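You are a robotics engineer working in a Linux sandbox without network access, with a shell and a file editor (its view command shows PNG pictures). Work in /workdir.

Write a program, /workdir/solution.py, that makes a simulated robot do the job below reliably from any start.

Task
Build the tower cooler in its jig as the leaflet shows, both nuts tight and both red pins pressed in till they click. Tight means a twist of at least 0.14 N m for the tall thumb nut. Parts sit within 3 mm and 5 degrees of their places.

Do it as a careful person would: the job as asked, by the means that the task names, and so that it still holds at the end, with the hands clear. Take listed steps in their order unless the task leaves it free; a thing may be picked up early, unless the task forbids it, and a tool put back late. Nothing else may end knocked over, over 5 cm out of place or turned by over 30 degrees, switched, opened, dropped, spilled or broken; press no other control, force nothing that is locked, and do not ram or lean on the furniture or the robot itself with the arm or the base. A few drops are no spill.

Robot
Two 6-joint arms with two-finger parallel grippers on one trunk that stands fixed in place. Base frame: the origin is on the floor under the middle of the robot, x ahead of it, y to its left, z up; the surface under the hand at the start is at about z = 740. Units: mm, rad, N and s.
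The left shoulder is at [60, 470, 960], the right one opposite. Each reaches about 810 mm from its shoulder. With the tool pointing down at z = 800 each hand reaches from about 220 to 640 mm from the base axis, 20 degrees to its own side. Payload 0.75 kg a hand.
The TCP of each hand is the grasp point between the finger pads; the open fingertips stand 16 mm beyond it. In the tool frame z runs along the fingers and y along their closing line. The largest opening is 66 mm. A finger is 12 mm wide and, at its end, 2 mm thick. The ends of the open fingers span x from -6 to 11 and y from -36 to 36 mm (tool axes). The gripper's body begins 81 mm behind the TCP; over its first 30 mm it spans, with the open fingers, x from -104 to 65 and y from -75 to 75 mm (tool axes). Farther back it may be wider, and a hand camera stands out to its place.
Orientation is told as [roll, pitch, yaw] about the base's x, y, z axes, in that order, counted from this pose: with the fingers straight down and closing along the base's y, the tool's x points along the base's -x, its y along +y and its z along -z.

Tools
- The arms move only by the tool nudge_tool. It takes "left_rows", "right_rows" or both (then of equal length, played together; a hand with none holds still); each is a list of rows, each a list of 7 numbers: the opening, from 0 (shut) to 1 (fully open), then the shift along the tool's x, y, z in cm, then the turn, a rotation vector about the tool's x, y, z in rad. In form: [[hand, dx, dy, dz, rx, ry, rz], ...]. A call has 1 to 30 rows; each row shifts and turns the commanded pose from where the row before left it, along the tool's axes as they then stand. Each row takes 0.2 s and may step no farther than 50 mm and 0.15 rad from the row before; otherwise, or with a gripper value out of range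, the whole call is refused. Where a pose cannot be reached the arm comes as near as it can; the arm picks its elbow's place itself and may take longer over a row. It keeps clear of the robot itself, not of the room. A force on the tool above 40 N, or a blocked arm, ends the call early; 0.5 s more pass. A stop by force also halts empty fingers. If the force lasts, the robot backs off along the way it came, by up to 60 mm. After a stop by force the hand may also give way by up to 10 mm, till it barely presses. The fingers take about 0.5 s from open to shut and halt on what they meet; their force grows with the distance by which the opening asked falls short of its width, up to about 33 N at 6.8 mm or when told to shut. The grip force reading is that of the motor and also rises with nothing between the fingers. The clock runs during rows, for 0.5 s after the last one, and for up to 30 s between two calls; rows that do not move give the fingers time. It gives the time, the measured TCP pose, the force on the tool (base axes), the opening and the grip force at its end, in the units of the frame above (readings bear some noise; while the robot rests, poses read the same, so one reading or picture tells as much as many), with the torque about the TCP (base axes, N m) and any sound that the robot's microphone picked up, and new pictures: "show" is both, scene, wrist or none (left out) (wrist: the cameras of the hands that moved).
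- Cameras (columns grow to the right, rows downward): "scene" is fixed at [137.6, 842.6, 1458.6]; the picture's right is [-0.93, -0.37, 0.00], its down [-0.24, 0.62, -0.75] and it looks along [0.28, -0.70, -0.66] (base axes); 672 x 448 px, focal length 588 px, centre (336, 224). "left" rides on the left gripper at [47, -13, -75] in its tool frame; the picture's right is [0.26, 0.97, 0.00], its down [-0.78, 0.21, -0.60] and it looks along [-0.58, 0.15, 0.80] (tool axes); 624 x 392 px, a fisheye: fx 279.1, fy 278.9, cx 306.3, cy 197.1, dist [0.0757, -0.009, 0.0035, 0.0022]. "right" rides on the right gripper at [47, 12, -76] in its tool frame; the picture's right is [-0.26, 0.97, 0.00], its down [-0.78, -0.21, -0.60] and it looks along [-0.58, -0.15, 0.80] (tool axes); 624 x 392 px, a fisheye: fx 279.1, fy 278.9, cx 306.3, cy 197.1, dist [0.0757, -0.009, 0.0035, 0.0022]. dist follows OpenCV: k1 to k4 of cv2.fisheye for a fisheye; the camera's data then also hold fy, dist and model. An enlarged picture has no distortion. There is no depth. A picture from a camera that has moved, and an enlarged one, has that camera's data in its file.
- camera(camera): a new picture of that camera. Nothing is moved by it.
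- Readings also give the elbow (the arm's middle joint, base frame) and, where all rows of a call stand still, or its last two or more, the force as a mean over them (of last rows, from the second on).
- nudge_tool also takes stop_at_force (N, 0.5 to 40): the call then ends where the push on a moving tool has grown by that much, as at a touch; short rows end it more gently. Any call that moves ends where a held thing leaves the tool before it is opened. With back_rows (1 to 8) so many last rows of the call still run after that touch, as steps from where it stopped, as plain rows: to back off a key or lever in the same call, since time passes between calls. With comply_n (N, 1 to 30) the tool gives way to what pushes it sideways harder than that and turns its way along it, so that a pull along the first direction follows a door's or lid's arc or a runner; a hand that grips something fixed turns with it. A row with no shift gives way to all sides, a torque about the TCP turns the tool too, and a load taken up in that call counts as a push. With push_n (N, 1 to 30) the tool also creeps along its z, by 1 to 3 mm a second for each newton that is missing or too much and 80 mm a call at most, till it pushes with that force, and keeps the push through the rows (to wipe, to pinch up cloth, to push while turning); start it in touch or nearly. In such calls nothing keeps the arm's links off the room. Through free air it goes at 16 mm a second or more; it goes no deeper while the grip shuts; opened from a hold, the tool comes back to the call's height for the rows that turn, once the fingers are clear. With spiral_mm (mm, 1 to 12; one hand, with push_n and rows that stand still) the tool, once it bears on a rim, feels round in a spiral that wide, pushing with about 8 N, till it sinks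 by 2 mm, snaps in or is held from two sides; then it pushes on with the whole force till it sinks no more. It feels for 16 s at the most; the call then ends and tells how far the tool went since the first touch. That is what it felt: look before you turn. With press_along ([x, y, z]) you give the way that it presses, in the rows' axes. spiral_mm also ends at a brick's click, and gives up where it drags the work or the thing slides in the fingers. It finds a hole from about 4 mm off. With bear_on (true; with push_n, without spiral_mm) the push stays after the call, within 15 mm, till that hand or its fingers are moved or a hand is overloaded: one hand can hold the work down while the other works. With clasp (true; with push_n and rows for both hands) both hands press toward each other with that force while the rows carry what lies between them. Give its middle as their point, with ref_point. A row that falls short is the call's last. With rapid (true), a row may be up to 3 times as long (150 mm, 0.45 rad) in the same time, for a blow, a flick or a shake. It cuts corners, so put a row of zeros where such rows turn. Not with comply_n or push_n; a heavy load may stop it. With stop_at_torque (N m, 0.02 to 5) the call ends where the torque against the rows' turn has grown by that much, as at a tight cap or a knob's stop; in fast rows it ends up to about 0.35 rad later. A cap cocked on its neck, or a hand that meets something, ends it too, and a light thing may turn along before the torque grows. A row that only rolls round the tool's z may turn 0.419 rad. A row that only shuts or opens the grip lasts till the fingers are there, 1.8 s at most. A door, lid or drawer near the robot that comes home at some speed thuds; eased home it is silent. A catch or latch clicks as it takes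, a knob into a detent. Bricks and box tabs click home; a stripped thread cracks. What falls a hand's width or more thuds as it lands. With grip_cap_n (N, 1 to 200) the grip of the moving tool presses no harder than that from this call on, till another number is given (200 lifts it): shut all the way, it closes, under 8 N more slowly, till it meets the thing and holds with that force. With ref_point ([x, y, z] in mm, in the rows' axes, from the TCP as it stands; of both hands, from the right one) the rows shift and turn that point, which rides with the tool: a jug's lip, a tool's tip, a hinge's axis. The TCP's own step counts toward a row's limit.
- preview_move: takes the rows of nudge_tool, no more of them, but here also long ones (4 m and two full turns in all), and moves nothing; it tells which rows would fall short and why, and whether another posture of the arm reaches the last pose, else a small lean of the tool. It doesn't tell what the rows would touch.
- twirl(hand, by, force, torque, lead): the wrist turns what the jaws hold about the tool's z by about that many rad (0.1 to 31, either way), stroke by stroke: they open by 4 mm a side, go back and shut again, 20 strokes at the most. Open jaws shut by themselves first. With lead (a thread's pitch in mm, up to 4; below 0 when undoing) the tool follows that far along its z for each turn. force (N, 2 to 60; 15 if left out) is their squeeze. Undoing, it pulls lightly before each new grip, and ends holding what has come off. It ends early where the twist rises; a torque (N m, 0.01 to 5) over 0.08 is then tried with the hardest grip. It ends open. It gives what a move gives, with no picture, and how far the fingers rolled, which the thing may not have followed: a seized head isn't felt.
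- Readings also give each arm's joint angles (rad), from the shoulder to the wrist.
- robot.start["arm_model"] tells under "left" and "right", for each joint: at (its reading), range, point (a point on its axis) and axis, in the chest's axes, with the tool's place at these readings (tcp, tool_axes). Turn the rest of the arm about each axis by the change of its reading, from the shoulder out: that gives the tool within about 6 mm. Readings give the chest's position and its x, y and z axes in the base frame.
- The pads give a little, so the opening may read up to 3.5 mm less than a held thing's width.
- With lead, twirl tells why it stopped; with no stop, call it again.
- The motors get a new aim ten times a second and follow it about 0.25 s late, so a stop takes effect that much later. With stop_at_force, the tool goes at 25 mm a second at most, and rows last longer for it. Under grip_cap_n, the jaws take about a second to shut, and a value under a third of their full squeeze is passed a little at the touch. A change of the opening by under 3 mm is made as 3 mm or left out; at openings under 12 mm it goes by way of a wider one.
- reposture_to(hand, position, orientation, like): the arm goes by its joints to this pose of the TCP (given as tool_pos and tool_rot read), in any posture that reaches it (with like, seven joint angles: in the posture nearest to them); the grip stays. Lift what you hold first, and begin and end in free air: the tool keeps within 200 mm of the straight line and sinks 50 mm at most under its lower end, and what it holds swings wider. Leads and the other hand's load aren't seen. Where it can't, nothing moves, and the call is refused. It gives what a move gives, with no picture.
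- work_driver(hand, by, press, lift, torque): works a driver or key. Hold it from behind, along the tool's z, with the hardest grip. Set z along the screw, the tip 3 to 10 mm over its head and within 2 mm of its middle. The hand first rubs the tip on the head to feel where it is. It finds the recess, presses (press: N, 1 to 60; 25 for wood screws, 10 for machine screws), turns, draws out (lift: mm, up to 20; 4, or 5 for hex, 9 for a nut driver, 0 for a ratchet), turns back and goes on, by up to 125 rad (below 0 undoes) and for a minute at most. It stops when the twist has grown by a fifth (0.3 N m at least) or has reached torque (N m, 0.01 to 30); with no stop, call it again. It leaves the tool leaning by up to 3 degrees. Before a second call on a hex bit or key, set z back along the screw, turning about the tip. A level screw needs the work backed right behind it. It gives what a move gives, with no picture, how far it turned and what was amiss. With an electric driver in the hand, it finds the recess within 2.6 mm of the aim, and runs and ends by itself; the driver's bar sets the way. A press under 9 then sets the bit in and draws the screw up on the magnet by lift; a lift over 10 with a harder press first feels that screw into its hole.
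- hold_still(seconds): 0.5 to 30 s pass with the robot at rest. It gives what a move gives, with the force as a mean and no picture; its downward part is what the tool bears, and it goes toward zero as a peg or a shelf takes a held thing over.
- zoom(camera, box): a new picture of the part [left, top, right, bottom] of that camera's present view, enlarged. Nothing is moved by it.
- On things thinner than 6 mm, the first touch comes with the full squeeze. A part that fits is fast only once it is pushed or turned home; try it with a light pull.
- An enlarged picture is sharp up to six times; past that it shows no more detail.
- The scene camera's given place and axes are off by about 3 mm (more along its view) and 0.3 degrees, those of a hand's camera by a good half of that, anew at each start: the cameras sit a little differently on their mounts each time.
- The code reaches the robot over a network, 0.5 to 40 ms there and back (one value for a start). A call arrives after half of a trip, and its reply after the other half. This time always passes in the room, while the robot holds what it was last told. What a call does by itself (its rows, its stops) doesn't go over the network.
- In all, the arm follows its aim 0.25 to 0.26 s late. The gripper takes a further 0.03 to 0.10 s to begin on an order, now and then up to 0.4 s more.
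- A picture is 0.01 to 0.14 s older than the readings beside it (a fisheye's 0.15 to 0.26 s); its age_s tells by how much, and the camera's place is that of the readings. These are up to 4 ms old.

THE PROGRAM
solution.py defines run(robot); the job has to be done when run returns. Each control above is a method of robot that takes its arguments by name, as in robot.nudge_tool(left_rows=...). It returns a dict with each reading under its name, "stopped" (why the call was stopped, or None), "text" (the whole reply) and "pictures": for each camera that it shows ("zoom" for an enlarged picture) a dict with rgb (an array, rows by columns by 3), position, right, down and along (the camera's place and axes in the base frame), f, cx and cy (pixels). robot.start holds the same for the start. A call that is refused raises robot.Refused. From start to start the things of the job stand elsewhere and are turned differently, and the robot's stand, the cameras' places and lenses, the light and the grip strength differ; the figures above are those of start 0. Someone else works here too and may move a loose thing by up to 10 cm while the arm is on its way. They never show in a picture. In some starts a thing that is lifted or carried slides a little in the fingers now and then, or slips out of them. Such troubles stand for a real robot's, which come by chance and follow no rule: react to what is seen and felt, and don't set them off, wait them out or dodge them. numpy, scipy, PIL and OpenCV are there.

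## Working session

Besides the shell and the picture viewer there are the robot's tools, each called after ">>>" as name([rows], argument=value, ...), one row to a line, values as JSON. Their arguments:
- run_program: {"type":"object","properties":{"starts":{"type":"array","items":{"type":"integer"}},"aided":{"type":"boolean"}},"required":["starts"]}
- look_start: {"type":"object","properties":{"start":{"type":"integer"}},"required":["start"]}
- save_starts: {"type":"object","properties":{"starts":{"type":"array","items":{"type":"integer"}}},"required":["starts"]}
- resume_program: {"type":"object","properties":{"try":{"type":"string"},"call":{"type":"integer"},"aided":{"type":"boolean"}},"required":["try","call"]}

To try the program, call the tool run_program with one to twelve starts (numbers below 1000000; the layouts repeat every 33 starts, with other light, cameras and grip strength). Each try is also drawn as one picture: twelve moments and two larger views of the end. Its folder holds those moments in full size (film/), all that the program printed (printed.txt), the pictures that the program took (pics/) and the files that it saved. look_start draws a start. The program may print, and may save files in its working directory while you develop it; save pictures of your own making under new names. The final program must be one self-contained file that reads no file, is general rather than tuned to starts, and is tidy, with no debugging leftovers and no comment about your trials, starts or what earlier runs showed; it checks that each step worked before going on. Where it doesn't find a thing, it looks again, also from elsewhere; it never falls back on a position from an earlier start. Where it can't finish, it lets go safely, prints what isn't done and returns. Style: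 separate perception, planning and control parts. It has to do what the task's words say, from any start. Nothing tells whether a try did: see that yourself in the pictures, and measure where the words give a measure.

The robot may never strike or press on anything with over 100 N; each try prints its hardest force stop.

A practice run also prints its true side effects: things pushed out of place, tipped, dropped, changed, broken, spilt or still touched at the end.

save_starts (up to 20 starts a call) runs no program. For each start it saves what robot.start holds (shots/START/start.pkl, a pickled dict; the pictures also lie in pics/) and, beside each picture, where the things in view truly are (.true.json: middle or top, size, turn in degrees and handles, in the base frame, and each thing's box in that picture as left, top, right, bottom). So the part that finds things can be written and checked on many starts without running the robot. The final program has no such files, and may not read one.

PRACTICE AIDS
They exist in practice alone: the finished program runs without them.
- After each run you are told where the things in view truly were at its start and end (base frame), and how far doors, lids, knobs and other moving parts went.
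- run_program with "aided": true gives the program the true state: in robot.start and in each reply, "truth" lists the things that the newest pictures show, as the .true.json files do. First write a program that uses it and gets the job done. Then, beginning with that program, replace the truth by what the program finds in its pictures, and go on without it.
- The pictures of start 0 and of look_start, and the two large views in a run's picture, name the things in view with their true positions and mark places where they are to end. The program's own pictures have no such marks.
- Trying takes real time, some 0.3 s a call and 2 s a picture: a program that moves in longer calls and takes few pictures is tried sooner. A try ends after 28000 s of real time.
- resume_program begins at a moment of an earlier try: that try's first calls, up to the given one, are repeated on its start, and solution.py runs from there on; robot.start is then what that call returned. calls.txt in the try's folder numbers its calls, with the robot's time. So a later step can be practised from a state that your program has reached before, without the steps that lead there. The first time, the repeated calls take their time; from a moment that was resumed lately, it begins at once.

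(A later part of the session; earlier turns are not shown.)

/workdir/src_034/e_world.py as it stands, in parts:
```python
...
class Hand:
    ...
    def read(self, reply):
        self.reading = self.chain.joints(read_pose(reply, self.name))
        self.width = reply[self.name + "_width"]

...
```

```bash
cd /workdir; cat > /tmp/c8.py <<'E'
import glob,re,sys,numpy as np
rows=[]
num=lambda a:[float(x) for x in re.findall(r'-?\d+\.?\d*',a)]
for f in sorted(glob.glob('/workdir/runs/03[0145]*/log.txt')):
    L=open(f).read().split('\n')
    for i,l in enumerate(L):
        if '] poke' in l:
            side=1 if 'right' in l else -1; lean=float(l.split()[-1]); E=[]; P=[]; snap=None; fit=None
            u=np.array([.66,.75*side]); v=np.array([-u[1],u[0]])
            for m in L[i+1:]:
                if 'pick fit' in m: kind=m.split('pick fit')[1][1:4]; fit=num(m.split('pick fit')[1])
                if 'eased' in m: E.append(num(m.split('eased')[1]))
                if 'pushed' in m: P.append(num(m.split('pushed')[1]))
                if 'snap' in m: snap=len(P)
                if 'TROUBLE' in m or 'seated fit' in m: break
            if kind!='red' or not E: continue
            e=np.array(E[-1]); 
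            rows.append((lean,snap is None,'%s %s lean %2.0f fit %.2f eased r%5.1f t%5.1f z%5.1f F%4.1f n%d'%(f.split('/')[-2][:3]+f.split('start')[1][:-8].rjust(4),'RL'[side<0],lean,fit[0],e[:2]@u,e[:2]@v,e[2],e[3],len(E)),' '.join('(%.1f,%.1f,%.1f)%.0f'%(np.array(p[1:3])@u,np.array(p[1:3])@v,p[3],p[6]) for p in P[:3]),'snap',snap))
for r in sorted(rows): print(*r[2:])
E
python3 /tmp/c8.py
```

```text
030   1 R lean  0 fit 0.73 eased r -0.1 t -0.0 z -1.4 F 8.0 n5 (-0.2,0.0,16.0)13 (-1.2,0.1,12.8)10 snap 1
030  14 R lean  0 fit 0.66 eased r  0.7 t -0.0 z  1.9 F 7.3 n6 (0.3,0.2,16.8)6 (-0.2,0.8,16.6)10 (-0.3,0.9,16.1)12 snap 3
030  17 L lean  0 fit 0.77 eased r  1.2 t  0.6 z  1.2 F 6.3 n6 (0.6,0.2,14.2)9 (0.3,0.1,13.0)10 snap 1
030  17 L lean  0 fit 0.77 eased r  2.1 t  0.2 z  4.2 F12.6 n7 (1.2,-0.3,16.3)10 (0.8,-0.2,16.2)11 (-1.0,-0.6,13.6)11 snap 2
031   8 R lean  0 fit 0.69 eased r  0.2 t  0.6 z  1.8 F 7.9 n6 (-0.2,0.8,16.6)7 (-0.2,0.8,16.6)10 (-0.4,0.9,16.4)13 snap 3
031  36 L lean  0 fit 0.70 eased r  0.4 t -0.1 z  2.6 F 7.2 n6 (-0.0,0.2,17.4)8 (-0.7,0.7,17.0)9 (-1.6,0.6,16.4)11 snap 3
031  36 L lean  0 fit 0.80 eased r  2.2 t  0.1 z  4.2 F 8.1 n7 (1.0,0.6,15.6)10 (-0.1,0.7,13.4)10 (-0.5,1.0,11.2)10 snap 2
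031  37 R lean  0 fit 0.63 eased r  0.9 t  0.8 z  2.2 F10.6 n6 (0.5,0.8,17.2)9 (0.3,0.9,17.0)13 (-1.5,0.9,14.4)11 snap 2
031  42 R lean  0 fit 0.84 eased r -0.7 t  0.1 z -0.2 F 3.7 n5 (-0.1,0.1,17.5)10 (-0.3,0.1,17.0)10 (-1.3,-0.2,13.1)12 snap 2
034  67 R lean  0 fit 0.67 eased r  1.3 t -0.2 z  1.7 F13.5 n6 (1.5,0.1,16.8)12 (0.1,0.3,14.5)9 (0.4,0.2,12.6)11 snap 2
034  69 L lean  0 fit 0.68 eased r  0.4 t -0.2 z  1.0 F 9.4 n6 (0.1,-0.3,15.8)8 (-0.9,-0.0,13.8)8 snap 1
034  69 L lean  0 fit 0.82 eased r  0.1 t  0.1 z  0.4 F 7.4 n6 (-0.3,0.1,15.0)14 (-0.4,0.3,14.9)13 (-1.6,0.3,11.2)10 snap 2
034  70 R lean  0 fit 0.59 eased r -0.1 t  0.3 z  1.4 F 7.8 n6 (-0.2,0.0,16.1)14 (-1.0,-0.2,12.7)8 snap 1
034  83 L lean  0 fit 0.66 eased r -0.2 t  0.3 z -1.3 F 6.5 n5 (-0.5,0.6,16.6)11 (-0.4,0.4,15.4)12 (-0.9,0.6,11.5)12 snap 2
034  83 L lean  0 fit 0.66 eased r -0.2 t -0.7 z -0.4 F 7.2 n5 (-0.2,0.6,16.6)13 (-0.3,0.7,16.5)13 (-1.4,0.8,12.5)10 snap 2
034 173 R lean  0 fit 0.66 eased r  2.0 t -1.0 z  3.5 F12.9 n7 (1.3,-0.7,13.6)8 (0.9,-0.5,13.1)8 (0.8,0.0,11.4)10 snap 2
035 100 R lean  0 fit 0.75 eased r  0.0 t -1.0 z  1.4 F 6.6 n6 (-0.8,-1.0,12.1)11 snap 0
035 102 L lean  0 fit 0.67 eased r  0.9 t -0.2 z  1.2 F 4.7 n6 (0.8,0.2,15.8)12 (0.1,0.1,13.3)9 snap 1
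035 102 L lean  0 fit 0.68 eased r  0.0 t -0.9 z  1.5 F 3.9 n6 (0.0,-0.6,16.1)12 (-1.0,-0.3,13.4)9 (-0.7,-0.1,11.5)12 snap 2
035 113 R lean  0 fit 0.72 eased r  0.4 t  1.8 z -0.8 F 5.1 n5 (0.4,1.5,16.5)11 (-0.6,1.8,13.9)8 (-0.7,1.8,11.9)11 snap 2
035 140 R lean  0 fit 0.71 eased r  1.0 t  0.1 z  4.1 F 8.6 n7 (-0.7,0.6,15.7)7 (-0.7,0.6,15.6)11 (-0.7,0.8,15.3)14 snap 3
030   1 R lean  4 fit 0.74 eased r  0.4 t -0.4 z  2.3 F 7.4 n6 (0.6,-1.0,14.1)7 snap 0
030  14 R lean  4 fit 0.64 eased r -0.4 t -0.2 z  0.1 F 5.3 n5 (0.8,-0.6,17.8)8 (0.5,-1.1,17.7)10 (0.1,-1.1,17.3)14 snap 3
031  37 R lean  4 fit 0.65 eased r  0.1 t -0.3 z -0.3 F10.6 n5 (0.9,-0.3,17.1)14 (-0.3,0.2,14.4)8 snap 1
031  42 R lean  4 fit 0.83 eased r  1.4 t  0.4 z  2.2 F13.7 n6 (2.7,0.3,17.3)12 (0.6,0.5,14.3)9 snap 1
031  44 R lean  4 fit 0.75 eased r -0.2 t  0.6 z  0.5 F 5.0 n6 (-0.0,0.3,13.4)5 snap 0
031  51 L lean  4 fit 0.71 eased r  1.5 t -0.1 z  2.9 F12.4 n7 (-0.0,0.0,12.7)8 (-0.0,0.1,11.0)8 snap 1
034  67 R lean  4 fit 0.68 eased r  0.7 t  0.2 z  3.7 F12.3 n7 (2.1,0.2,15.4)11 (0.5,0.5,13.4)9 (0.5,0.7,11.2)13 snap 2
034  70 R lean  4 fit 0.66 eased r  0.5 t  0.2 z  2.2 F 6.4 n6 (0.6,0.4,16.9)6 (0.7,0.3,16.6)14 (0.6,0.3,12.9)10 snap 2
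034  75 R lean  4 fit 0.73 eased r  0.3 t  0.2 z  0.7 F 9.7 n5 (0.6,0.1,16.4)9 (0.2,0.0,14.5)12 snap 1
035 100 R lean  4 fit 0.72 eased r  0.4 t -0.3 z -0.9 F12.4 n5 (0.6,0.2,15.1)10 (0.3,0.2,13.2)14 snap 1
035 113 R lean  4 fit 0.76 eased r  0.2 t  0.6 z -0.1 F 7.1 n5 (0.6,0.5,16.3)15 (0.3,0.4,15.4)8 (0.4,0.5,13.1)14 snap 2
035 206 R lean  4 fit 0.77 eased r  0.6 t  0.4 z  1.6 F 6.4 n6 (0.8,-0.3,12.5)9 snap 0
030   0 L lean  8 fit 0.80 eased r  2.8 t -0.7 z  4.0 F 8.4 n7 (1.7,-0.4,15.5)12 (0.5,-0.6,13.5)9 (0.6,-0.4,11.6)16 snap 2
030   7 R lean  8 fit 0.81 eased r  0.2 t -0.2 z -0.6 F 5.2 n5 (0.7,0.2,17.1)8 (-0.9,-0.1,12.9)11 snap 1
030  12 L lean  8 fit 0.76 eased r  0.4 t  0.4 z  1.6 F 3.5 n6 (1.5,0.8,16.0)12 (-0.6,1.5,12.1)6 snap 1
030  15 R lean  8 fit 0.93 eased r -0.1 t -0.7 z  1.9 F 5.4 n6 (0.5,-1.1,16.0)8 (0.2,-1.0,15.5)10 (-0.5,-1.0,12.7)11 snap 2
030  19 R lean  8 fit 0.81 eased r  1.1 t -0.0 z  2.0 F 4.2 n6 (1.9,-0.2,17.0)6 (0.2,-1.0,14.1)10 (-0.1,-1.1,12.3)13 snap 2
031   8 R lean  8 fit 0.72 eased r  1.2 t  0.5 z  1.2 F12.3 n6 (1.2,0.4,16.1)9 (-0.0,0.9,15.0)12 (-1.1,1.8,13.6)14 snap 5
031  35 R lean  8 fit 0.76 eased r  0.3 t  0.0 z -0.3 F 4.6 n5 (0.9,0.1,17.1)7 (-0.2,0.4,13.8)10 snap 1
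034  68 R lean  8 fit 0.78 eased r  1.3 t -0.2 z  2.6 F 5.5 n6 (2.5,0.4,17.5)11 (1.8,0.3,17.1)14 (0.2,0.1,14.0)11 snap 2
034  73 R lean  8 fit 0.74 eased r  0.5 t  0.4 z  1.6 F 8.0 n6 (1.6,0.8,15.7)11 (-0.1,0.9,13.6)9 (-0.2,0.7,11.6)15 snap 2
034  81 R lean  8 fit 0.72 eased r  0.9 t  0.7 z  1.6 F12.4 n6 (0.3,0.9,13.6)8 snap 0
034 173 R lean  8 fit 0.72 eased r  0.9 t -0.3 z  1.5 F10.3 n6 (0.8,-0.4,16.2)7 (-0.2,-0.4,13.2)10 snap 1
035  99 L lean  8 fit 0.71 eased r  1.1 t  0.3 z  3.8 F10.0 n7 (1.6,0.6,15.5)11 (0.5,0.6,15.1)12 (-1.5,0.7,11.4)11 snap 2
035 106 R lean  8 fit 0.75 eased r  0.3 t  0.3 z  2.3 F 9.0 n6 (1.2,0.8,17.0)10 (-0.6,0.9,14.5)10 (-0.6,0.8,12.9)14 snap 2
035 111 R lean  8 fit 0.80 eased r  0.9 t  0.7 z  3.3 F11.5 n7 (-1.3,0.7,12.3)5 snap 0
035 118 R lean  8 fit 0.81 eased r  0.4 t -0.4 z -1.7 F10.4 n5 (-0.3,-0.5,14.6)8 (-0.5,-0.6,13.4)9 snap 1
035 140 R lean  8 fit 0.70 eased r -0.1 t -0.5 z -0.4 F 6.3 n5 (1.5,-1.3,17.8)10 (-0.7,-0.8,13.9)9 snap 1
030   0 L lean 12 fit 0.81 eased r  0.2 t -0.1 z -0.9 F 4.3 n5 (-0.6,0.5,16.4)8 (-0.8,0.8,16.2)12 (-2.5,1.1,12.6)18 snap 2
030   7 R lean 12 fit 0.81 eased r  0.1 t -0.3 z -2.0 F10.2 n5 (0.4,-0.2,16.3)10 (-1.5,-0.3,13.5)11 (-2.2,0.1,11.8)14 snap 2
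030  12 R lean 12 fit 0.80 eased r  1.4 t -0.1 z  3.2 F12.4 n6 (-0.9,-0.9,14.3)12 snap 0
030  15 R lean 12 fit 0.77 eased r  0.9 t  0.3 z  1.6 F12.6 n6 (-1.5,0.2,14.1)8 (-2.2,-0.2,13.2)12 snap 1
031  35 R lean 12 fit 0.73 eased r  0.6 t -0.7 z  1.9 F 7.2 n6 (0.4,-1.3,15.3)14 (-0.5,-1.5,14.6)17 (-1.4,-1.5,12.2)13 snap 2
031  44 R lean 12 fit 0.79 eased r  1.2 t -1.3 z  5.1 F 6.9 n7 (0.2,-1.4,16.7)6 (-0.5,-1.6,15.9)10 (-1.7,-1.8,13.4)13 snap 2
031  51 L lean 12 fit 0.73 eased r  1.9 t  0.1 z  4.6 F10.0 n7 (2.0,-0.1,16.4)12 (-1.2,-0.1,13.3)8 (-2.0,0.4,11.8)18 snap 2
034  68 R lean 12 fit 0.78 eased r  1.0 t -0.9 z  3.1 F 8.6 n6 (-0.8,-0.9,17.7)6 (-1.2,-1.1,17.1)13 (-1.3,-1.0,16.7)18 snap 3
034  73 R lean 12 fit 0.74 eased r  1.7 t  0.6 z  2.9 F10.8 n6 (0.4,-0.0,18.0)7 (-0.4,0.2,17.1)11 (-1.5,0.1,14.4)12 snap 3
035  99 L lean 12 fit 0.79 eased r  2.0 t -1.3 z  0.6 F10.2 n6 (0.3,-0.9,15.6)6 (-0.7,-0.7,14.8)10 (-1.2,-0.4,14.5)15 snap 3
035 106 R lean 12 fit 0.77 eased r  0.7 t -0.6 z  1.9 F 8.7 n6 (-0.0,-0.9,14.7)11 snap 0
035 111 R lean 12 fit 0.74 eased r  0.9 t  1.4 z  3.8 F11.4 n7 (0.3,1.5,15.4)9 (-1.6,1.5,14.5)10 (-2.2,1.3,12.1)13 snap 2
035 118 R lean 12 fit 0.81 eased r  0.8 t -0.3 z  2.5 F 5.3 n6 (1.1,-1.2,17.4)11 (-1.5,-1.2,13.7)10 snap 1
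030  13 R lean 16 fit 0.84 eased r  1.4 t  0.3 z  1.9 F10.8 n6 (-1.4,0.5,15.6)6 (-3.0,0.6,13.7)10 (-3.8,0.8,12.7)17 snap 2
030  19 R lean 16 fit 0.87 eased r  0.5 t -0.6 z  1.3 F 4.0 n5 (0.3,-2.5,19.1)12 (-1.9,-3.0,18.1)11 (-3.4,-3.7,15.6)13 snap 4
031  38 R lean 16 fit 0.85 eased r  1.2 t  0.4 z  2.6 F 6.4 n6 (-1.4,1.2,15.4)9 (-2.2,1.7,13.8)10 snap 1
031  39 R lean 16 fit 0.81 eased r  0.5 t  0.2 z  1.0 F 9.1 n6 (-2.6,1.0,13.7)11 (-3.3,1.3,12.9)12 (-3.8,1.1,11.9)18 snap 2
031  43 R lean 16 fit 0.81 eased r -0.3 t -0.1 z -3.0 F 4.5 n5 (-0.9,1.0,14.8)14 (-2.3,1.0,13.1)9 (-4.3,1.6,10.9)13 snap 2
034  71 R lean 16 fit 0.82 eased r  3.1 t  0.9 z  7.2 F12.2 n8 (-1.3,0.8,15.8)6 (-3.2,0.1,12.6)11 snap 1
034  81 R lean 16 fit 0.86 eased r  1.5 t  1.6 z  2.4 F 4.9 n6 (-0.3,1.5,17.3)7 (-2.0,0.4,16.1)16 (-3.2,0.4,15.0)12 snap 6
035 112 L lean 16 fit 0.72 eased r  0.9 t  0.1 z  1.8 F 6.4 n6 (-0.3,0.8,16.9)8 (-3.8,0.4,15.1)9 (-3.6,0.4,14.4)19 snap 5
030  13 R lean 20 fit 0.40 eased r  1.4 t  0.6 z  3.6 F 6.1 n7 (-1.8,0.5,13.4)10 snap 0
031  38 R lean 20 fit 0.81 eased r  0.8 t  0.4 z  3.6 F 6.8 n7 (-2.3,0.9,14.2)8 snap 0
034  71 R lean 20 fit 0.84 eased r  0.6 t  0.4 z  0.7 F 5.6 n6 (-1.9,-0.0,14.4)11 snap 0
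035 112 R lean 20 fit 0.39 eased r  2.1 t  0.4 z  6.0 F 6.8 n8 (-0.5,0.6,14.9)8 snap 0
030  13 R lean 20 fit 0.86 eased r  0.8 t -0.4 z  3.3 F 8.5 n6 (-3.8,-0.3,17.7)5 (-4.8,-0.6,16.8)8 (-5.6,-0.6,15.3)15 snap None
031  38 R lean 20 fit 0.85 eased r  0.9 t  0.6 z  2.6 F 6.4 n6 (-0.8,1.4,17.7)11 (-4.2,1.5,16.1)9 (-4.2,1.6,15.5)12 snap None
034  71 R lean 20 fit 0.85 eased r  1.4 t -1.9 z  2.6 F 8.7 n6 (-1.7,-0.6,17.1)11 (-4.4,-0.4,15.5)11 (-4.7,-0.8,14.5)13 snap None
035 112 R lean 20 fit 0.82 eased r  3.2 t -0.7 z  5.3 F 5.4 n7 (-0.9,-0.1,16.7)8 (-1.3,0.1,16.4)11 (-3.2,0.1,14.4)14 snap None
031  39 R lean 24 fit 0.85 eased r  0.4 t  0.1 z  0.2 F 8.6 n6 (-3.4,0.6,13.8)8 snap 0
031  43 L lean 24 fit 0.77 eased r  0.4 t -0.5 z -0.1 F 3.6 n5 (-2.7,-0.3,17.8)9 (-5.3,-0.4,13.9)10 snap 1
031  49 R lean 24 fit 0.87 eased r  2.4 t  0.4 z  7.1 F 7.5 n8 (-4.8,0.8,14.2)6 snap 0
034  82 R lean 24 fit 0.88 eased r  2.3 t -0.3 z  8.6 F 8.0 n8 (-4.0,-0.0,15.6)9 (-5.4,0.5,12.8)10 (-6.2,1.0,12.3)16 snap 2
035 105 R lean 24 fit 0.45 eased r  1.5 t -0.5 z  3.9 F 6.1 n7 (-2.5,-0.4,15.0)8 snap 0
035 115 L lean 24 fit 0.32 eased r  0.5 t  0.3 z  2.3 F 7.5 n7  snap 0
031  39 R lean 24 fit 0.87 eased r  1.0 t  0.4 z  2.7 F 5.6 n6 (-3.4,1.1,16.6)9 (-5.5,0.9,14.3)14 (-6.7,0.9,13.1)19 snap None
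031  43 L lean 24 fit 0.78 eased r  0.9 t -0.4 z  4.3 F 4.2 n6 (-3.5,-0.9,18.3)8 (-5.0,-0.8,17.2)10 (-7.0,-0.5,15.4)16 snap None
031  49 R lean 24 fit 0.86 eased r  2.0 t  0.1 z  7.9 F 5.9 n8 (-4.0,0.2,15.8)5 (-4.1,0.3,15.5)10 (-6.3,1.6,13.0)14 snap None
035 105 R lean 24 fit 0.85 eased r  1.1 t -0.3 z  0.6 F 6.4 n5 (-4.1,0.0,15.5)10 (-5.0,0.1,15.2)11 (-6.0,-0.0,14.3)18 snap None
035 115 L lean 24 fit 0.77 eased r  0.5 t -1.3 z -0.0 F 5.7 n5 (-3.6,-1.3,17.1)13 (-5.0,-1.2,15.7)10 (-6.5,-1.4,13.3)19 snap None
031  49 R lean 28 fit 0.89 eased r  1.2 t -0.3 z  1.8 F 4.7 n6 (-3.4,0.7,15.7)10 (-4.9,0.6,13.8)14 (-6.9,0.3,12.4)17 snap None
031  49 R lean 32 fit 0.89 eased r  0.6 t  0.6 z  0.8 F 5.1 n6 (-6.3,-0.4,12.9)10 snap 0
034  82 R lean 32 fit 0.88 eased r  0.9 t  0.7 z  4.2 F 4.7 n7 (-5.7,0.9,14.7)7 snap 0
035 115 R lean 32 fit 0.29 eased r  0.4 t  0.2 z  1.6 F 6.4 n7 (-5.9,0.7,11.2)9 snap 0
031  49 R lean 32 fit 0.90 eased r  2.1 t  0.1 z  6.1 F 4.9 n7 (-5.8,0.4,17.3)7 (-6.8,0.3,16.3)10 (-9.4,0.8,14.5)13 snap None
034  82 R lean 32 fit 0.88 eased r  1.6 t -0.8 z  5.1 F 5.4 n7 (-5.7,-0.5,15.4)9 (-6.8,-0.2,14.4)10 (-9.1,-0.2,11.9)16 snap None
034  82 R lean 32 fit 0.90 eased r  0.6 t  1.4 z  2.6 F 4.1 n6 (-5.6,1.3,16.1)9 (-8.0,1.0,14.8)10 (-8.8,1.1,13.7)15 snap None
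035 115 R lean 32 fit 0.87 eased r  2.9 t  0.8 z  8.8 F 7.2 n8 (-5.5,0.5,15.6)9 (-6.6,0.2,15.2)9 (-8.4,0.6,14.1)14 snap None
```

```bash
cd /workdir; ls; wc -l src/*.py; cat src/i_handle.py
```

```text
dev
pics
resume.txt
runs
shots
solution.py
src
src_030
src_031
src_034
start0
v
   250 src/a_geometry.py
   266 src/b_parts.py
    80 src/c_kinematics.py
   173 src/d_edges.py
   239 src/e_world.py
   374 src/e_x_find.py
   168 src/e_xx_fallen.py
   104 src/e_y_tower.py
   465 src/f_plan.py
   205 src/g_arm.py
   214 src/h_scout.py
   284 src/i_handle.py
   120 src/j_fasten.py
   187 src/k_job.py
  3129 total


# =====================================================================================
# Control: taking, moving and seating parts
# =====================================================================================

class Misplaced(Mishap):
    """A thing is not where it was thought to be."""

    def __init__(self, thing, news="is not where it was"):
        super().__init__(f"the {thing.kind} {news}")
        self.thing = thing


class Handler:
    """Does single moves with the parts, each measured from close by."""

    def __init__(self, scout, planner, tower):
        self.scout, self.planner, self.tower, self.world, self.jig = scout, planner, tower, scout.world, tower.jig

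    def see_closely(self, arm, thing):
        """Measure a thing anew from where the hand is."""
        radius = max(thing.shape.radius + 22, 60 * (thing.parent is self.jig))
        world, view = self.world, arm.look(thing.middle(), radius)
        if thing.parent is self.jig:
            self.tower.see(view, thing)
        elif thing.parent:
            world.observe(view, thing.parent)
        before = thing.where()  # dev
        kind, fit = thing.kind, world.match(view, thing) if thing.parent else match_lying(world, view, thing)
        if thing.parent is None and kind.round and Finder(world, view).reconsider(thing, fit):
            raise Mishap(f"the {kind} lies otherwise than it seemed")
        if fit.score >= 0.35:
            world.accept(view, thing, fit)
        debug("pick fit", thing.kind, round(fit.score, 2), fit.samples, show(gap(before, thing.where())))
        debug_view(world, view, "pick")
        if fit.score < 0.35 and thing not in self.tower.parts.values():
            raise Misplaced(thing)
        if kind in PLATES:
            sort_plates(world, [Finder(world, view)])
            if thing.kind is not kind:
                raise Mishap(f"what looked like the {kind} is the {thing.kind}")

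    def rise_clear(self, arm, least=20):
        """Go straight up till the hand and its load are free of all things."""
        room, chain, T = Room(self.world, floor=TABLE - 20), arm.chain, arm.chain.pose(arm.planned())
        rise = next((height for height in range(least, 130, 5) if room.clearance(
            chain, chain.joints(shift(z=height) @ T), arm.hand.width, 8, arm.hand.load) > 7), least + 40)
        arm.line(shift(z=rise) @ T, 60)

    def pick(self, arm, thing, grip):
        world, hand, chain = self.world, arm.hand, arm.chain
        room, T = Room(world, [thing]), thing.where() @ grip.T
        before = chain.joints(T @ shift(z=-Planner.BACK_OFF))
        roomy = (g for g in (8, 6.5) if room.clearance(chain, chain.joints(T), grip.width + 2 * g) > 3)
        gap_mm = next(roomy, Planner.PICK_GAP)
        opening = min(grip.width + 2 * gap_mm, FULL_OPENING)
        wide_view = grip.width < 20 and thing.parent is None and room.clearance(chain, before, FULL_OPENING) > 7
        arm.opening = FULL_OPENING if wide_view else opening
        arm.travel(Room(world), before)
        self.see_closely(arm, thing)
        T, arm.opening = thing.where() @ grip.T, opening
        hand.shunned.append(T)
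        arm.line(T @ shift(z=-28))
        free = min(arm.ease(T @ shift(z=-20)), 4)
        for back in (12, 5, 0, 0, 0, 0):
            if arm.ease(T @ shift(z=-back)) > free + 4.5:
                arm.ease(hand.where(), False)
                break
            if not back and norm((hand.where() - T)[:2, 3]) < 1.5:
                break
        if gap(T, hand.where())[2] < -7:
            arm.line(T @ shift(z=-Planner.BACK_OFF))
            if thing.parent:
                raise Mishap(f"the hand met something on its way to the {thing.kind}")
            raise Misplaced(thing)
        hand.shunned.pop()
        slid = gap(T, hand.where()) * (1, 0, 1, 0, 1, 0)
        arm.set_opening(0)
        debug("gripped", hand.width, arm.reply[arm.name + "_grasp_force"], show(gap(T, hand.where())))
        if not -min(5, grip.width / 3) < hand.width - grip.width < 3:
            arm.set_opening(max(opening, hand.width + 8))
            arm.line(T @ shift(z=-Planner.BACK_OFF))
            raise Misplaced(thing)
        thing.T = inv(grip.T @ step(slid))
        world.put(thing, thing.T, play_in_grip(thing, (1.5, 0.8, 1.5), (1.5, 3, 2)), hand)
        self.rise_clear(arm)

    def hold_for(self, holds):
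        """The best of the part's poses for the grip that it is held in, or None."""
        index = holds.cheapest()
        return index and holds.parts[index[0], index[2]]

    def release(self, arm):
        arm.set_opening(arm.hand.width + 2 * Planner.RELEASE_GAP + 2)

    def lay_down(self, arm, thing, *choices):
        """Put the held part on the table or into the rack, at the best pose of the first list that has one in reach."""
        world, hand, room = self.world, arm.hand, Room(self.world)
        see_load(world, arm.look(thing.middle(), thing.shape.radius + 20), thing)
        holds = (self.planner.laying(room, hand, thing.kind, poses, present_grip(hand)) for poses in choices if poses)
        W = next((W for W in map(self.hold_for, holds) if W is not None), None)
        if W is None:
            raise Mishap(f"the {thing.kind} cannot be put down as it is held")
        rack = world.all(RACK)[0]
        slot = inv(rack.T) @ W
        racked = thing.kind is PIPE and norm(slot[:2, 3]) < max(RACK_PLACES) + 1
        arm.travel(room, arm.chain.joints(shift(z=45 if racked else 25) @ W @ inv(thing.T)))
        if racked:
            world.observe(arm.look(rack.middle(), 90), rack)
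            W = rack.T @ slot
        T = W @ inv(thing.T)
        free = [arm.ease(shift(z=height) @ T) for height in ((40, 35, 28, 21, 14) if racked else (15,))][0]
        for height in (7, 1, -3, -6):
            if arm.ease(shift(z=height) @ T, height > 0) > free + 2:
                break
        W = shift(*(thing.where() - W)[:2, 3]) @ W
        self.release(arm)
        world.put(thing, *((slot, 4 * PIPE_IN_SLOT, rack) if racked else (W, on_table(W, 2, 3))))
        arm.line(shift(z=30) @ hand.where(), 80, rest=1)

    def put_aside(self, arm):
        """Lay the load down near by: in one of its rests if the grip allows, else as it is held."""
        planner, room, thing = self.planner, Room(self.world), arm.hand.load
        rests = planner.resting_poses(room, thing, thing.middle())
        self.lay_down(arm, thing, rests, planner.leaving_poses(room, thing))

    def touch(self, hand, thing, T):
        """Bring the nearly shut fingertips down on the thing; T is the tool's pose as the thing is thought to lie."""
        arm, on_thing = self.scout.call(hand), inv(thing.where()) @ T
        arm.opening = 30.0
        arm.travel(Room(self.world), arm.chain.joints(shift(z=30) @ T))
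        self.see_closely(arm, thing)
        T, arm.opening = pose(T[:3, :3], (thing.where() @ on_thing)[:3, 3]), POKING_OPENING
        free = np.median([arm.ease(shift(z=height) @ T, height < 14) for height in (20, 14, 9, 5)])
        for height in (2, -1, -4, -7):
            if arm.ease(shift(z=height) @ T, height > 0) > free + 2.5:
                break
        return arm, T

    def drag(self, thing, hand, T, pull):
        """Draw a thing that no grip reaches nearer, with the fingertips on its top."""
        debug("DRAG", thing.kind, thing.middle(), hand.name, pull, np.degrees(lean_of(T)))
        arm, T = self.touch(hand, thing, T)
        T[2, 3] = hand.where()[2, 3]
        arm.wipe(T, pull, 14)
        debug("wiped", (hand.where() - T)[:3, 3], arm.force())
        self.world.put(thing, shift(*(hand.where() - T)[:2, 3]) @ thing.T, on_table(thing.T, 5, 10))
        arm.reposture(hand.reading)
        arm.line(shift(z=35) @ hand.where(), 60)
        self.scout.find_again(thing)

    def poke(self, seat, pushes):
        """Push the seat's part down with the fingertips, harder each time, till it clicks."""
        thing, room = self.tower.parts[seat], Room(self.world, [self.tower.parts[seat]])
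        spot = thing.top_spots()[:1]
        pokes = [(*best_poke(room, hand, spot, (30 * UP, -4 * UP), 36), hand) for hand in self.world.hands]
        _, T, hand = min(pokes, key=lambda poke: poke[0] + 0.3 * self.scout.arm_of(poke[2]).parked)
        if T is None:
            raise Mishap(f"the {thing.kind} cannot be pushed down")
        debug("poke", hand.name, np.degrees(lean_of(T)))
        arm, T = self.touch(hand, thing, T)
        for push in pushes:
            if not arm.clicks:
                T[2, 3] = hand.where()[2, 3]
                arm.press([T] * 3, [-push * UP] * 3)
                debug("pushed", push, hand.where()[:3, 3] - thing.top_spots()[0], arm.force(), arm.clicks)
        arm.line(shift(z=35) @ T, 60)
        arm.set_opening(30)

    def line_up(self, arm, thing, seat):
        """Bring the held part over its seat and measure both; gives the twin of the seat's pose that it faces."""
        world, hand, chain = self.world, arm.hand, arm.chain
        W = self.hold_for(self.planner.seating(Room(world), hand, seat, self.jig.T @ seat.T, present_grip(hand)))
        if W is None:
            if not thing.kind.round:
                hand.shunned += [self.jig.T @ seat.T @ twin @ inv(thing.T) for twin in thing.kind.twins]
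            raise Mishap(f"the {thing.kind} cannot be seated as it is held")
        target = inv(self.jig.T) @ W
        T = self.jig.T @ shift(seat.aside, 0, seat.entry + 28) @ target @ inv(thing.T)
        if thing.kind in PLATES:
            beside = shift(*(-40 * unit(T[:3, 0] * (1, 1, 0)))) @ T
            T = beside if np.isfinite(chain.strain(beside)) else T
        arm.travel(Room(world), chain.joints(T))
        self.measure(arm, thing, seat)
        return target

    def measure(self, arm, thing, seat):
        """Measure the held part and the tower in one picture; gives how far the seat's mouth is off its place."""
        seat_middle = carry(self.jig.T @ seat.T, (0, 0, seat.entry / 2))
        view = arm.look((thing.middle() + seat_middle) / 2, max(thing.shape.radius + 15, 60))
        see_load(self.world, view, thing)
        self.tower.see(view)
        bias = self.tower.bias(view, seat)
        debug_view(self.world, view, "over")
        return bias

    def insert(self, arm, thing, seat, target, wider):
        """Lower the held part into its seat till it meets something or may be let go; gives whether it is in."""
        def tool(height, x=0.0, y=0.0, yaw=0.0):
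            return self.jig.T @ shift(x, y, height) @ target @ pose(rot_z(yaw)) @ inv(thing.T)

        def offset():
            debug("  at", (inv(self.jig.T) @ thing.where() - target)[:3, 3], np.degrees(gap(self.jig.T @ target, thing.where())[3:]), arm.force(), arm.hand.width)
            return (inv(self.jig.T) @ thing.where() - target)[:3, 3]

        def rub(height, size, push):
            turn = np.linspace(0, 4 * np.pi, 13)
            ways = np.c_[np.cos(turn), np.sin(turn), rad(0.5) * np.sin(1.5 * turn)]
            ways *= size * np.abs(np.sin(turn / 4))[:, None] ** 0.5
            arm.press([tool(height, *way) for way in ways], [np.r_[0.2 * way[:2], -push] for way in ways])
            debug("rubbed", size)

        chain, room = arm.chain, Room(self.world)
        lowest = next((h for h in np.arange(0, seat.short, 2.0)
                       if room.clearance(chain, chain.joints(tool(h)), arm.hand.width + 8, 3) > 1.5), seat.short)
        arm.line(tool(seat.entry + 23), 80)
        free = [arm.ease(tool(seat.entry + 17)), arm.ease(tool(seat.entry + 12))]
        target = shift(*self.measure(arm, thing, seat)) @ target
        free.append(arm.ease(tool(seat.entry + 8)))
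        for aim in seat.entry + np.array([5, 4, 3.2, 2.4, 1.6]):
            free.append(arm.ease(tool(aim)))
            now = offset()
            if norm(now[:2]) < 0.9 or now[2] < seat.entry + 1.2:
                break
        now, free, rubs, push = now[2], np.median(free), 0, 0.0
        while aim > -9 and now > lowest + (2.2 if push > 2.5 else 1 if lowest else -5):
            aim -= min(4.5 if now > seat.entry - 6 or now < 16 else 8, max(now - lowest, 3))
            push = arm.ease(tool(aim), push < 1.5) - free
            now = before = offset()[2]
            if push > 3 and now > lowest + 2.2 or now - aim > 12:
                if rubs < 2:
                    rubs += 1
                    rub(now, 1 + rubs + wider, 2 + rubs)
                    now, push = offset()[2], arm.force()[2] - free
                    aim = now - max(push, 1.5)
                if now > before - 1 and rubs == 2:
                    break
        if not -3.5 < now - lowest < min(3.5, 0.55 * seat.entry):
            return False
        if thing.kind.round:
            self.measure(arm, thing, seat)
        return norm(offset()[:2]) < 4.5

    def seat_part(self, arm, thing, seat):
        target = self.line_up(arm, thing, seat)
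        for wider in (0, 0.5, 1):
            if self.insert(arm, thing, seat, target, wider):
                self.release(arm)
                self.tower.enter(seat, thing, target)
                arm.line(shift(z=35) @ arm.hand.where(), 80, rest=1)
                return
            arm.line(self.jig.T @ shift(z=seat.entry + 30) @ target @ inv(thing.T), 60)
        arm.hand.shunned.append(self.jig.T @ target @ inv(thing.T))
        raise Mishap(f"the {thing.kind} would not go into its seat")

    def views_of(self, thing, aslant):
        """Yield views of a thing in the jig: from where the hand is (unless aslant), then from elsewhere."""
        def dislike(way):
            return slant(way, aslant or rad(30)) + 12 * self.world.hidden(thing, middle + 200 * way)

        arm, other = sorted(self.scout.arms, key=lambda arm: arm.parked)
        middle, radius, earlier = thing.middle(), max(thing.shape.radius + 20, 70), [arm.hand.where()]
        seen = carry(inv(arm.hand.where() @ arm.hand.mount.T), middle)
        if not aslant and norm(seen) < min(260, 1.6 * seen[2]):
            yield arm.look(middle, radius)
        for hand in (arm.hand, arm.hand, other.hand, other.hand):
            view = self.scout.visit(hand, middle, 200, radius + 20, earlier, dislike)
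            earlier.append(hand.where())
            if view:
                yield view

    def inspect(self, seat, height=0.0, aslant=0.0):
        """Whether the seat's part is this high over its home; to count as elsewhere, it has to show there twice."""
        tower, thing, sightings = self.tower, self.tower.parts[seat], []
        for view in self.views_of(thing, aslant):
            if tower.locate(view, seat, height):
                if tower.sits(seat, height) or any(norm(gap(T, thing.T)[:3]) < 3 for T in sightings):
                    return tower.sits(seat, height)
                sightings.append(thing.T)
        if not sightings:
            raise Misplaced(tower.parts.pop(seat))
        thing.T = sightings[-1]
        return False
```

```bash
cd /workdir; cat src/j_fasten.py src/c_kinematics.py
```

```text
# =====================================================================================
# Control: turning the nuts and pressing the pins
# =====================================================================================

class Thread:
    """How far a nut still has to go, and the twists (N m) that it has shown.

    The pads of a leaning hand rub on a free nut too, so only what goes beyond that counts."""

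    PITCH, BEARING, FREE_RUNNING = 1.0, 0.15, 0.07

    def __init__(self, to_go):
        self.to_go, self.running, self.bearing = to_go, [], []

    def rubbing(self, lean):
        if len(self.running) < 3:
            return 0.35 * np.sin(lean)
        return min(np.median(self.running[-40:]), 0.04 + 0.45 * np.sin(lean))

    def twist(self):
        """The twist that two sweeps have shown."""
        return sorted(self.bearing)[-2] if len(self.bearing) > 1 else 0.0

    def is_tight(self):
        """Whether the twist is over the 0.14 N m asked for; at first a good deal more is tried for."""
        return self.twist() >= np.interp(len(self.bearing), (2, 14, 50), (0.22, 0.17, 0.145))


def wring(arm, thread, T, span):
    """Turn a nut from T till it is tight or the fingers come off it: by long strokes till it bears,
    then by sweeps of a few degrees, in which the pads do not creep and the twist can be read."""
    def squeeze_and_roll(opening, start, end, **options):
        if arm.hand.width < NUT_HEAD - 9:
            return 0.0
        stopped = arm.roll(opening, end, **options)["stopped"]
        debug("wrung", round(thread.to_go, 2), round(np.degrees(end - start)), round(arm.twist(), 3), arm.hand.width, arm.reply[arm.name + "_grasp_force"], arm.force(), bool(stopped))
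        if stopped or arm.hand.width < NUT_HEAD - 9:
            return 0.11
        thread.to_go -= thread.PITCH * 0.95 * np.cos(lean) * (end - start) / (2 * np.pi)
        return (arm.twist() - thread.rubbing(lean)) * (1 + 0.6 * np.sin(lean))

    wide, lean, doubt, first = NUT_HEAD + 6, lean_of(T), len(thread.bearing[:2]), thread.to_go
    arm.poise(T)
    for dry in range(8):
        arm.roll(wide, (-1) ** dry * min(span / 2, rad(20)))
        if arm.centre(T) < 1.5 and dry > 1:
            break
    while (not thread.is_tight() and arm.hand.width > NUT_HEAD - 9
           and thread.to_go > min(first, 0) - 3 and len(thread.bearing) < 90):
        sweeps = len(thread.bearing)
        short = doubt and (span > rad(35) or sweeps % 3 == 2)
        start = rad((-12, 0, -6)[sweeps % 3]) if short else -span / 2
        arm.roll(wide, start)
        arm.centre(T @ shift(z=1.5 * (sweeps > 12)))
        if short:
            twist = max(squeeze_and_roll(0.0, start + angle, start + angle + rad(4)) for angle in rad([0, 4, 8]))
        else:
            opening = NUT_HEAD - 4.5 if thread.to_go > first - 1 > 3 else 0.0
            limit = thread.BEARING * (1 + bool(doubt)) + thread.rubbing(lean)
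            twist = squeeze_and_roll(opening, start, span / 2, stop_at_torque=limit)
        if doubt:
            doubt = 2 if twist > thread.FREE_RUNNING else doubt - 1
            thread.bearing = thread.bearing + [twist] if doubt or thread.to_go < 0.5 else []
        elif twist > 0.1 or arm.hand.width < NUT_HEAD - 3 or thread.to_go < -1.2:
            doubt = 1
        else:
            thread.running.append(arm.twist())
    arm.roll(wide, 0.0)
    debug("twists", round(thread.to_go, 2), round(thread.rubbing(lean), 2), np.round(thread.bearing, 2))


def turn_nut(handler, seat, thread):
    """Set the fingers round the nut, turn it till it feels tight, and take them off again."""
    world, jig, nut = handler.world, handler.jig, handler.tower.parts[seat]
    hand, tools = best_stroke(world, nut, (jig.T @ seat.home)[:3, 3])
    if hand is None:
        raise Stuck("there is no room to turn a nut")
    span = rad(5) * (len(tools) - 1)
    middle, arm = inv(jig.T) @ tools[0] @ pose(rot_z(span / 2)), handler.scout.call(hand)
    debug("screw", hand.name, np.degrees(span), np.degrees(lean_of(middle)))
    arm.opening = NUT_HEAD + 6
    arm.travel(Room(world), arm.chain.joints(jig.T @ middle @ shift(z=-38)))
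    for _ in range(6):
        handler.see_closely(arm, nut)
        T = jig.T @ shift(*np.clip((nut.T - nut.home)[:2, 3], -1, 1)) @ middle
        for back in (26, 18, 11, 6, 2, 0):
            arm.ease(T @ shift(z=-back), back < 18)
        wring(arm, thread, T, min(span, rad(120)))
        arm.line(T @ shift(z=-38), 60, rest=1)
        if thread.is_tight():
            return
    raise Mishap("the nut has not become tight")


def screw_down(handler, seat):
    """Tighten the nut that stands on its stud, and see from the side that it has come down."""
    nut = handler.tower.parts[seat]
    nut.thread = nut.thread or Thread(seat.travel)
    for allowed in (1.3, 2.5, 4.0):
        turn_nut(handler, seat, nut.thread)
        handler.inspect(seat, aslant=rad(48))
        debug("nut height", handler.tower.height(seat))
        if handler.tower.height(seat) < allowed:
            print(f"the nut is tight, with a twist of {nut.thread.twist():.2f} N m")
            return
        nut.thread.to_go, nut.thread.bearing = handler.tower.height(seat), []
    raise Mishap("the nut has not come down")


def press_home(handler, seat):
    """Press the pin that stands in its hole till it clicks, and see that it is down."""
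    if not any(arm.clicks for arm in handler.scout.arms):
        handler.poke(seat, (8, 14, 20, 25, 29, 33))
    if not any(arm.clicks for arm in handler.scout.arms):
        raise Mishap("the pin has not clicked")
    if not handler.inspect(seat) and handler.tower.height(seat) > 4.5:
        raise Mishap("the pin has not gone down")
    print("the pin has clicked")


# =====================================================================================
# Kinematics of one arm
# =====================================================================================

POINTING_DOWN = np.diag([-1.0, 1, -1])


def read_pose(reply, hand):
    R = Rotation.from_euler("xyz", reply[hand + "_tool_rot"]).as_matrix() @ POINTING_DOWN
    return pose(R, reply[hand + "_tool_pos"])


def camera_pose(picture):
    u, _, v = np.linalg.svd(np.array([picture["right"], picture["down"], picture["along"]]).T)
    return pose(u @ v, picture["position"])


class Chain:
    """Shoulder, elbow and a spherical wrist, always in the posture with the elbow up."""

    UPPER, CRANK, FORE, HAND = np.hypot(300, 60), np.arctan2(60, 300), 300.0, 200.0
    REACH = 599.0
    LOW = np.array([-2.9, -1.7, 0.2, -2.75, 0.2, -3.0])
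    HIGH = np.array([2.9, 1.2, 2.8, 2.75, 2.12, 3.0])

    def __init__(self, hand, offset):
        self.side, self.offset = 1 if hand == "right" else -1, offset
        self.shoulder = np.array([60.0, -470.0 * self.side, 960.0])

    def links(self, q):
        """The forearm's frame, the tool's pose, and each joint's axis and a point on it."""
        s = self.side
        swing = rot_z(s * q[0])
        elbow = self.shoulder + swing @ rot_y(q[1]) @ (60.0, 0, 300.0)
        fore = swing @ rot_y(q[1] + q[2])
        wrist = elbow + self.FORE * fore[:, 2]
        rolled = fore @ rot_z(s * q[3])
        R = rolled @ rot_y(q[4]) @ rot_z(s * q[5])
        axes = [s * UP, swing[:, 1], swing[:, 1], s * fore[:, 2], rolled[:, 1], s * R[:, 2]]
        points = [self.shoulder, self.shoulder, elbow, wrist, wrist, wrist]
        return pose(fore, elbow), pose(R, wrist + self.HAND * R[:, 2]), np.array(axes), np.array(points)

    def pose(self, q):
        return self.links(q)[1]

    def slopes(self, q):
        """The tool's step, in its own axes, for a turn of each joint."""
        _, T, axes, points = self.links(q)
        return np.c_[np.cross(axes, T[:3, 3] - points) @ T[:3, :3], axes @ T[:3, :3]].T

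    def span(self, T):
        return np.linalg.norm(T[..., :3, 3] - self.HAND * T[..., :3, 2] - self.shoulder, axis=-1)

    def joints(self, T, reach=605.5):
        """The angles for one pose or an array of them; a wrist beyond the reach is drawn in."""
        x, y, z = np.moveaxis(T[..., :3, 3] - self.HAND * T[..., :3, 2] - self.shoulder, -1, 0)
        d = np.clip(self.span(T), 50, reach)
        swing = np.arctan2(y, x)
        lift = np.arctan2(np.hypot(x, y), z) - self.CRANK - np.arccos(
            (self.UPPER ** 2 + d * d - self.FORE ** 2) / (2 * self.UPPER * d))
        bend = self.CRANK + np.arccos((d * d - self.UPPER ** 2 - self.FORE ** 2) / (2 * self.UPPER * self.FORE))
        ca, sa, cp, sp = np.cos(swing), np.sin(swing), np.cos(lift + bend), np.sin(lift + bend)
        fore = np.stack([ca * cp, sa * cp, -sp, -sa, ca, 0 * ca, ca * sp, sa * sp, cp], -1)
        M = fore.reshape(*fore.shape[:-1], 3, 3) @ T[..., :3, :3]
        return np.stack([self.side * swing, lift, bend, self.side * np.arctan2(M[..., 1, 2], M[..., 0, 2]),
                         np.arccos(np.clip(M[..., 2, 2], -1, 1)),
                         self.side * np.arctan2(M[..., 2, 1], -M[..., 2, 0])], -1)

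    def play(self, q):
        """How far each joint is from the nearer end of its range."""
        return np.minimum(q - self.offset.value - self.LOW, self.HIGH + self.offset.value - q)

    def strain(self, T):
        """How awkward the posture is: 0 when easy, infinite out of reach."""
        q, spare = self.joints(T), self.REACH - self.span(T)
        room = self.play(q)
        cost = (np.maximum(1 - room / 0.3, 0) ** 2).sum(-1) * 2 + np.maximum(1 - spare / 30, 0) ** 3 * 6
        return np.where((room.min(-1) > 0) & (spare > 0), cost + 0.25 * q[..., 3] ** 2, np.inf)
```

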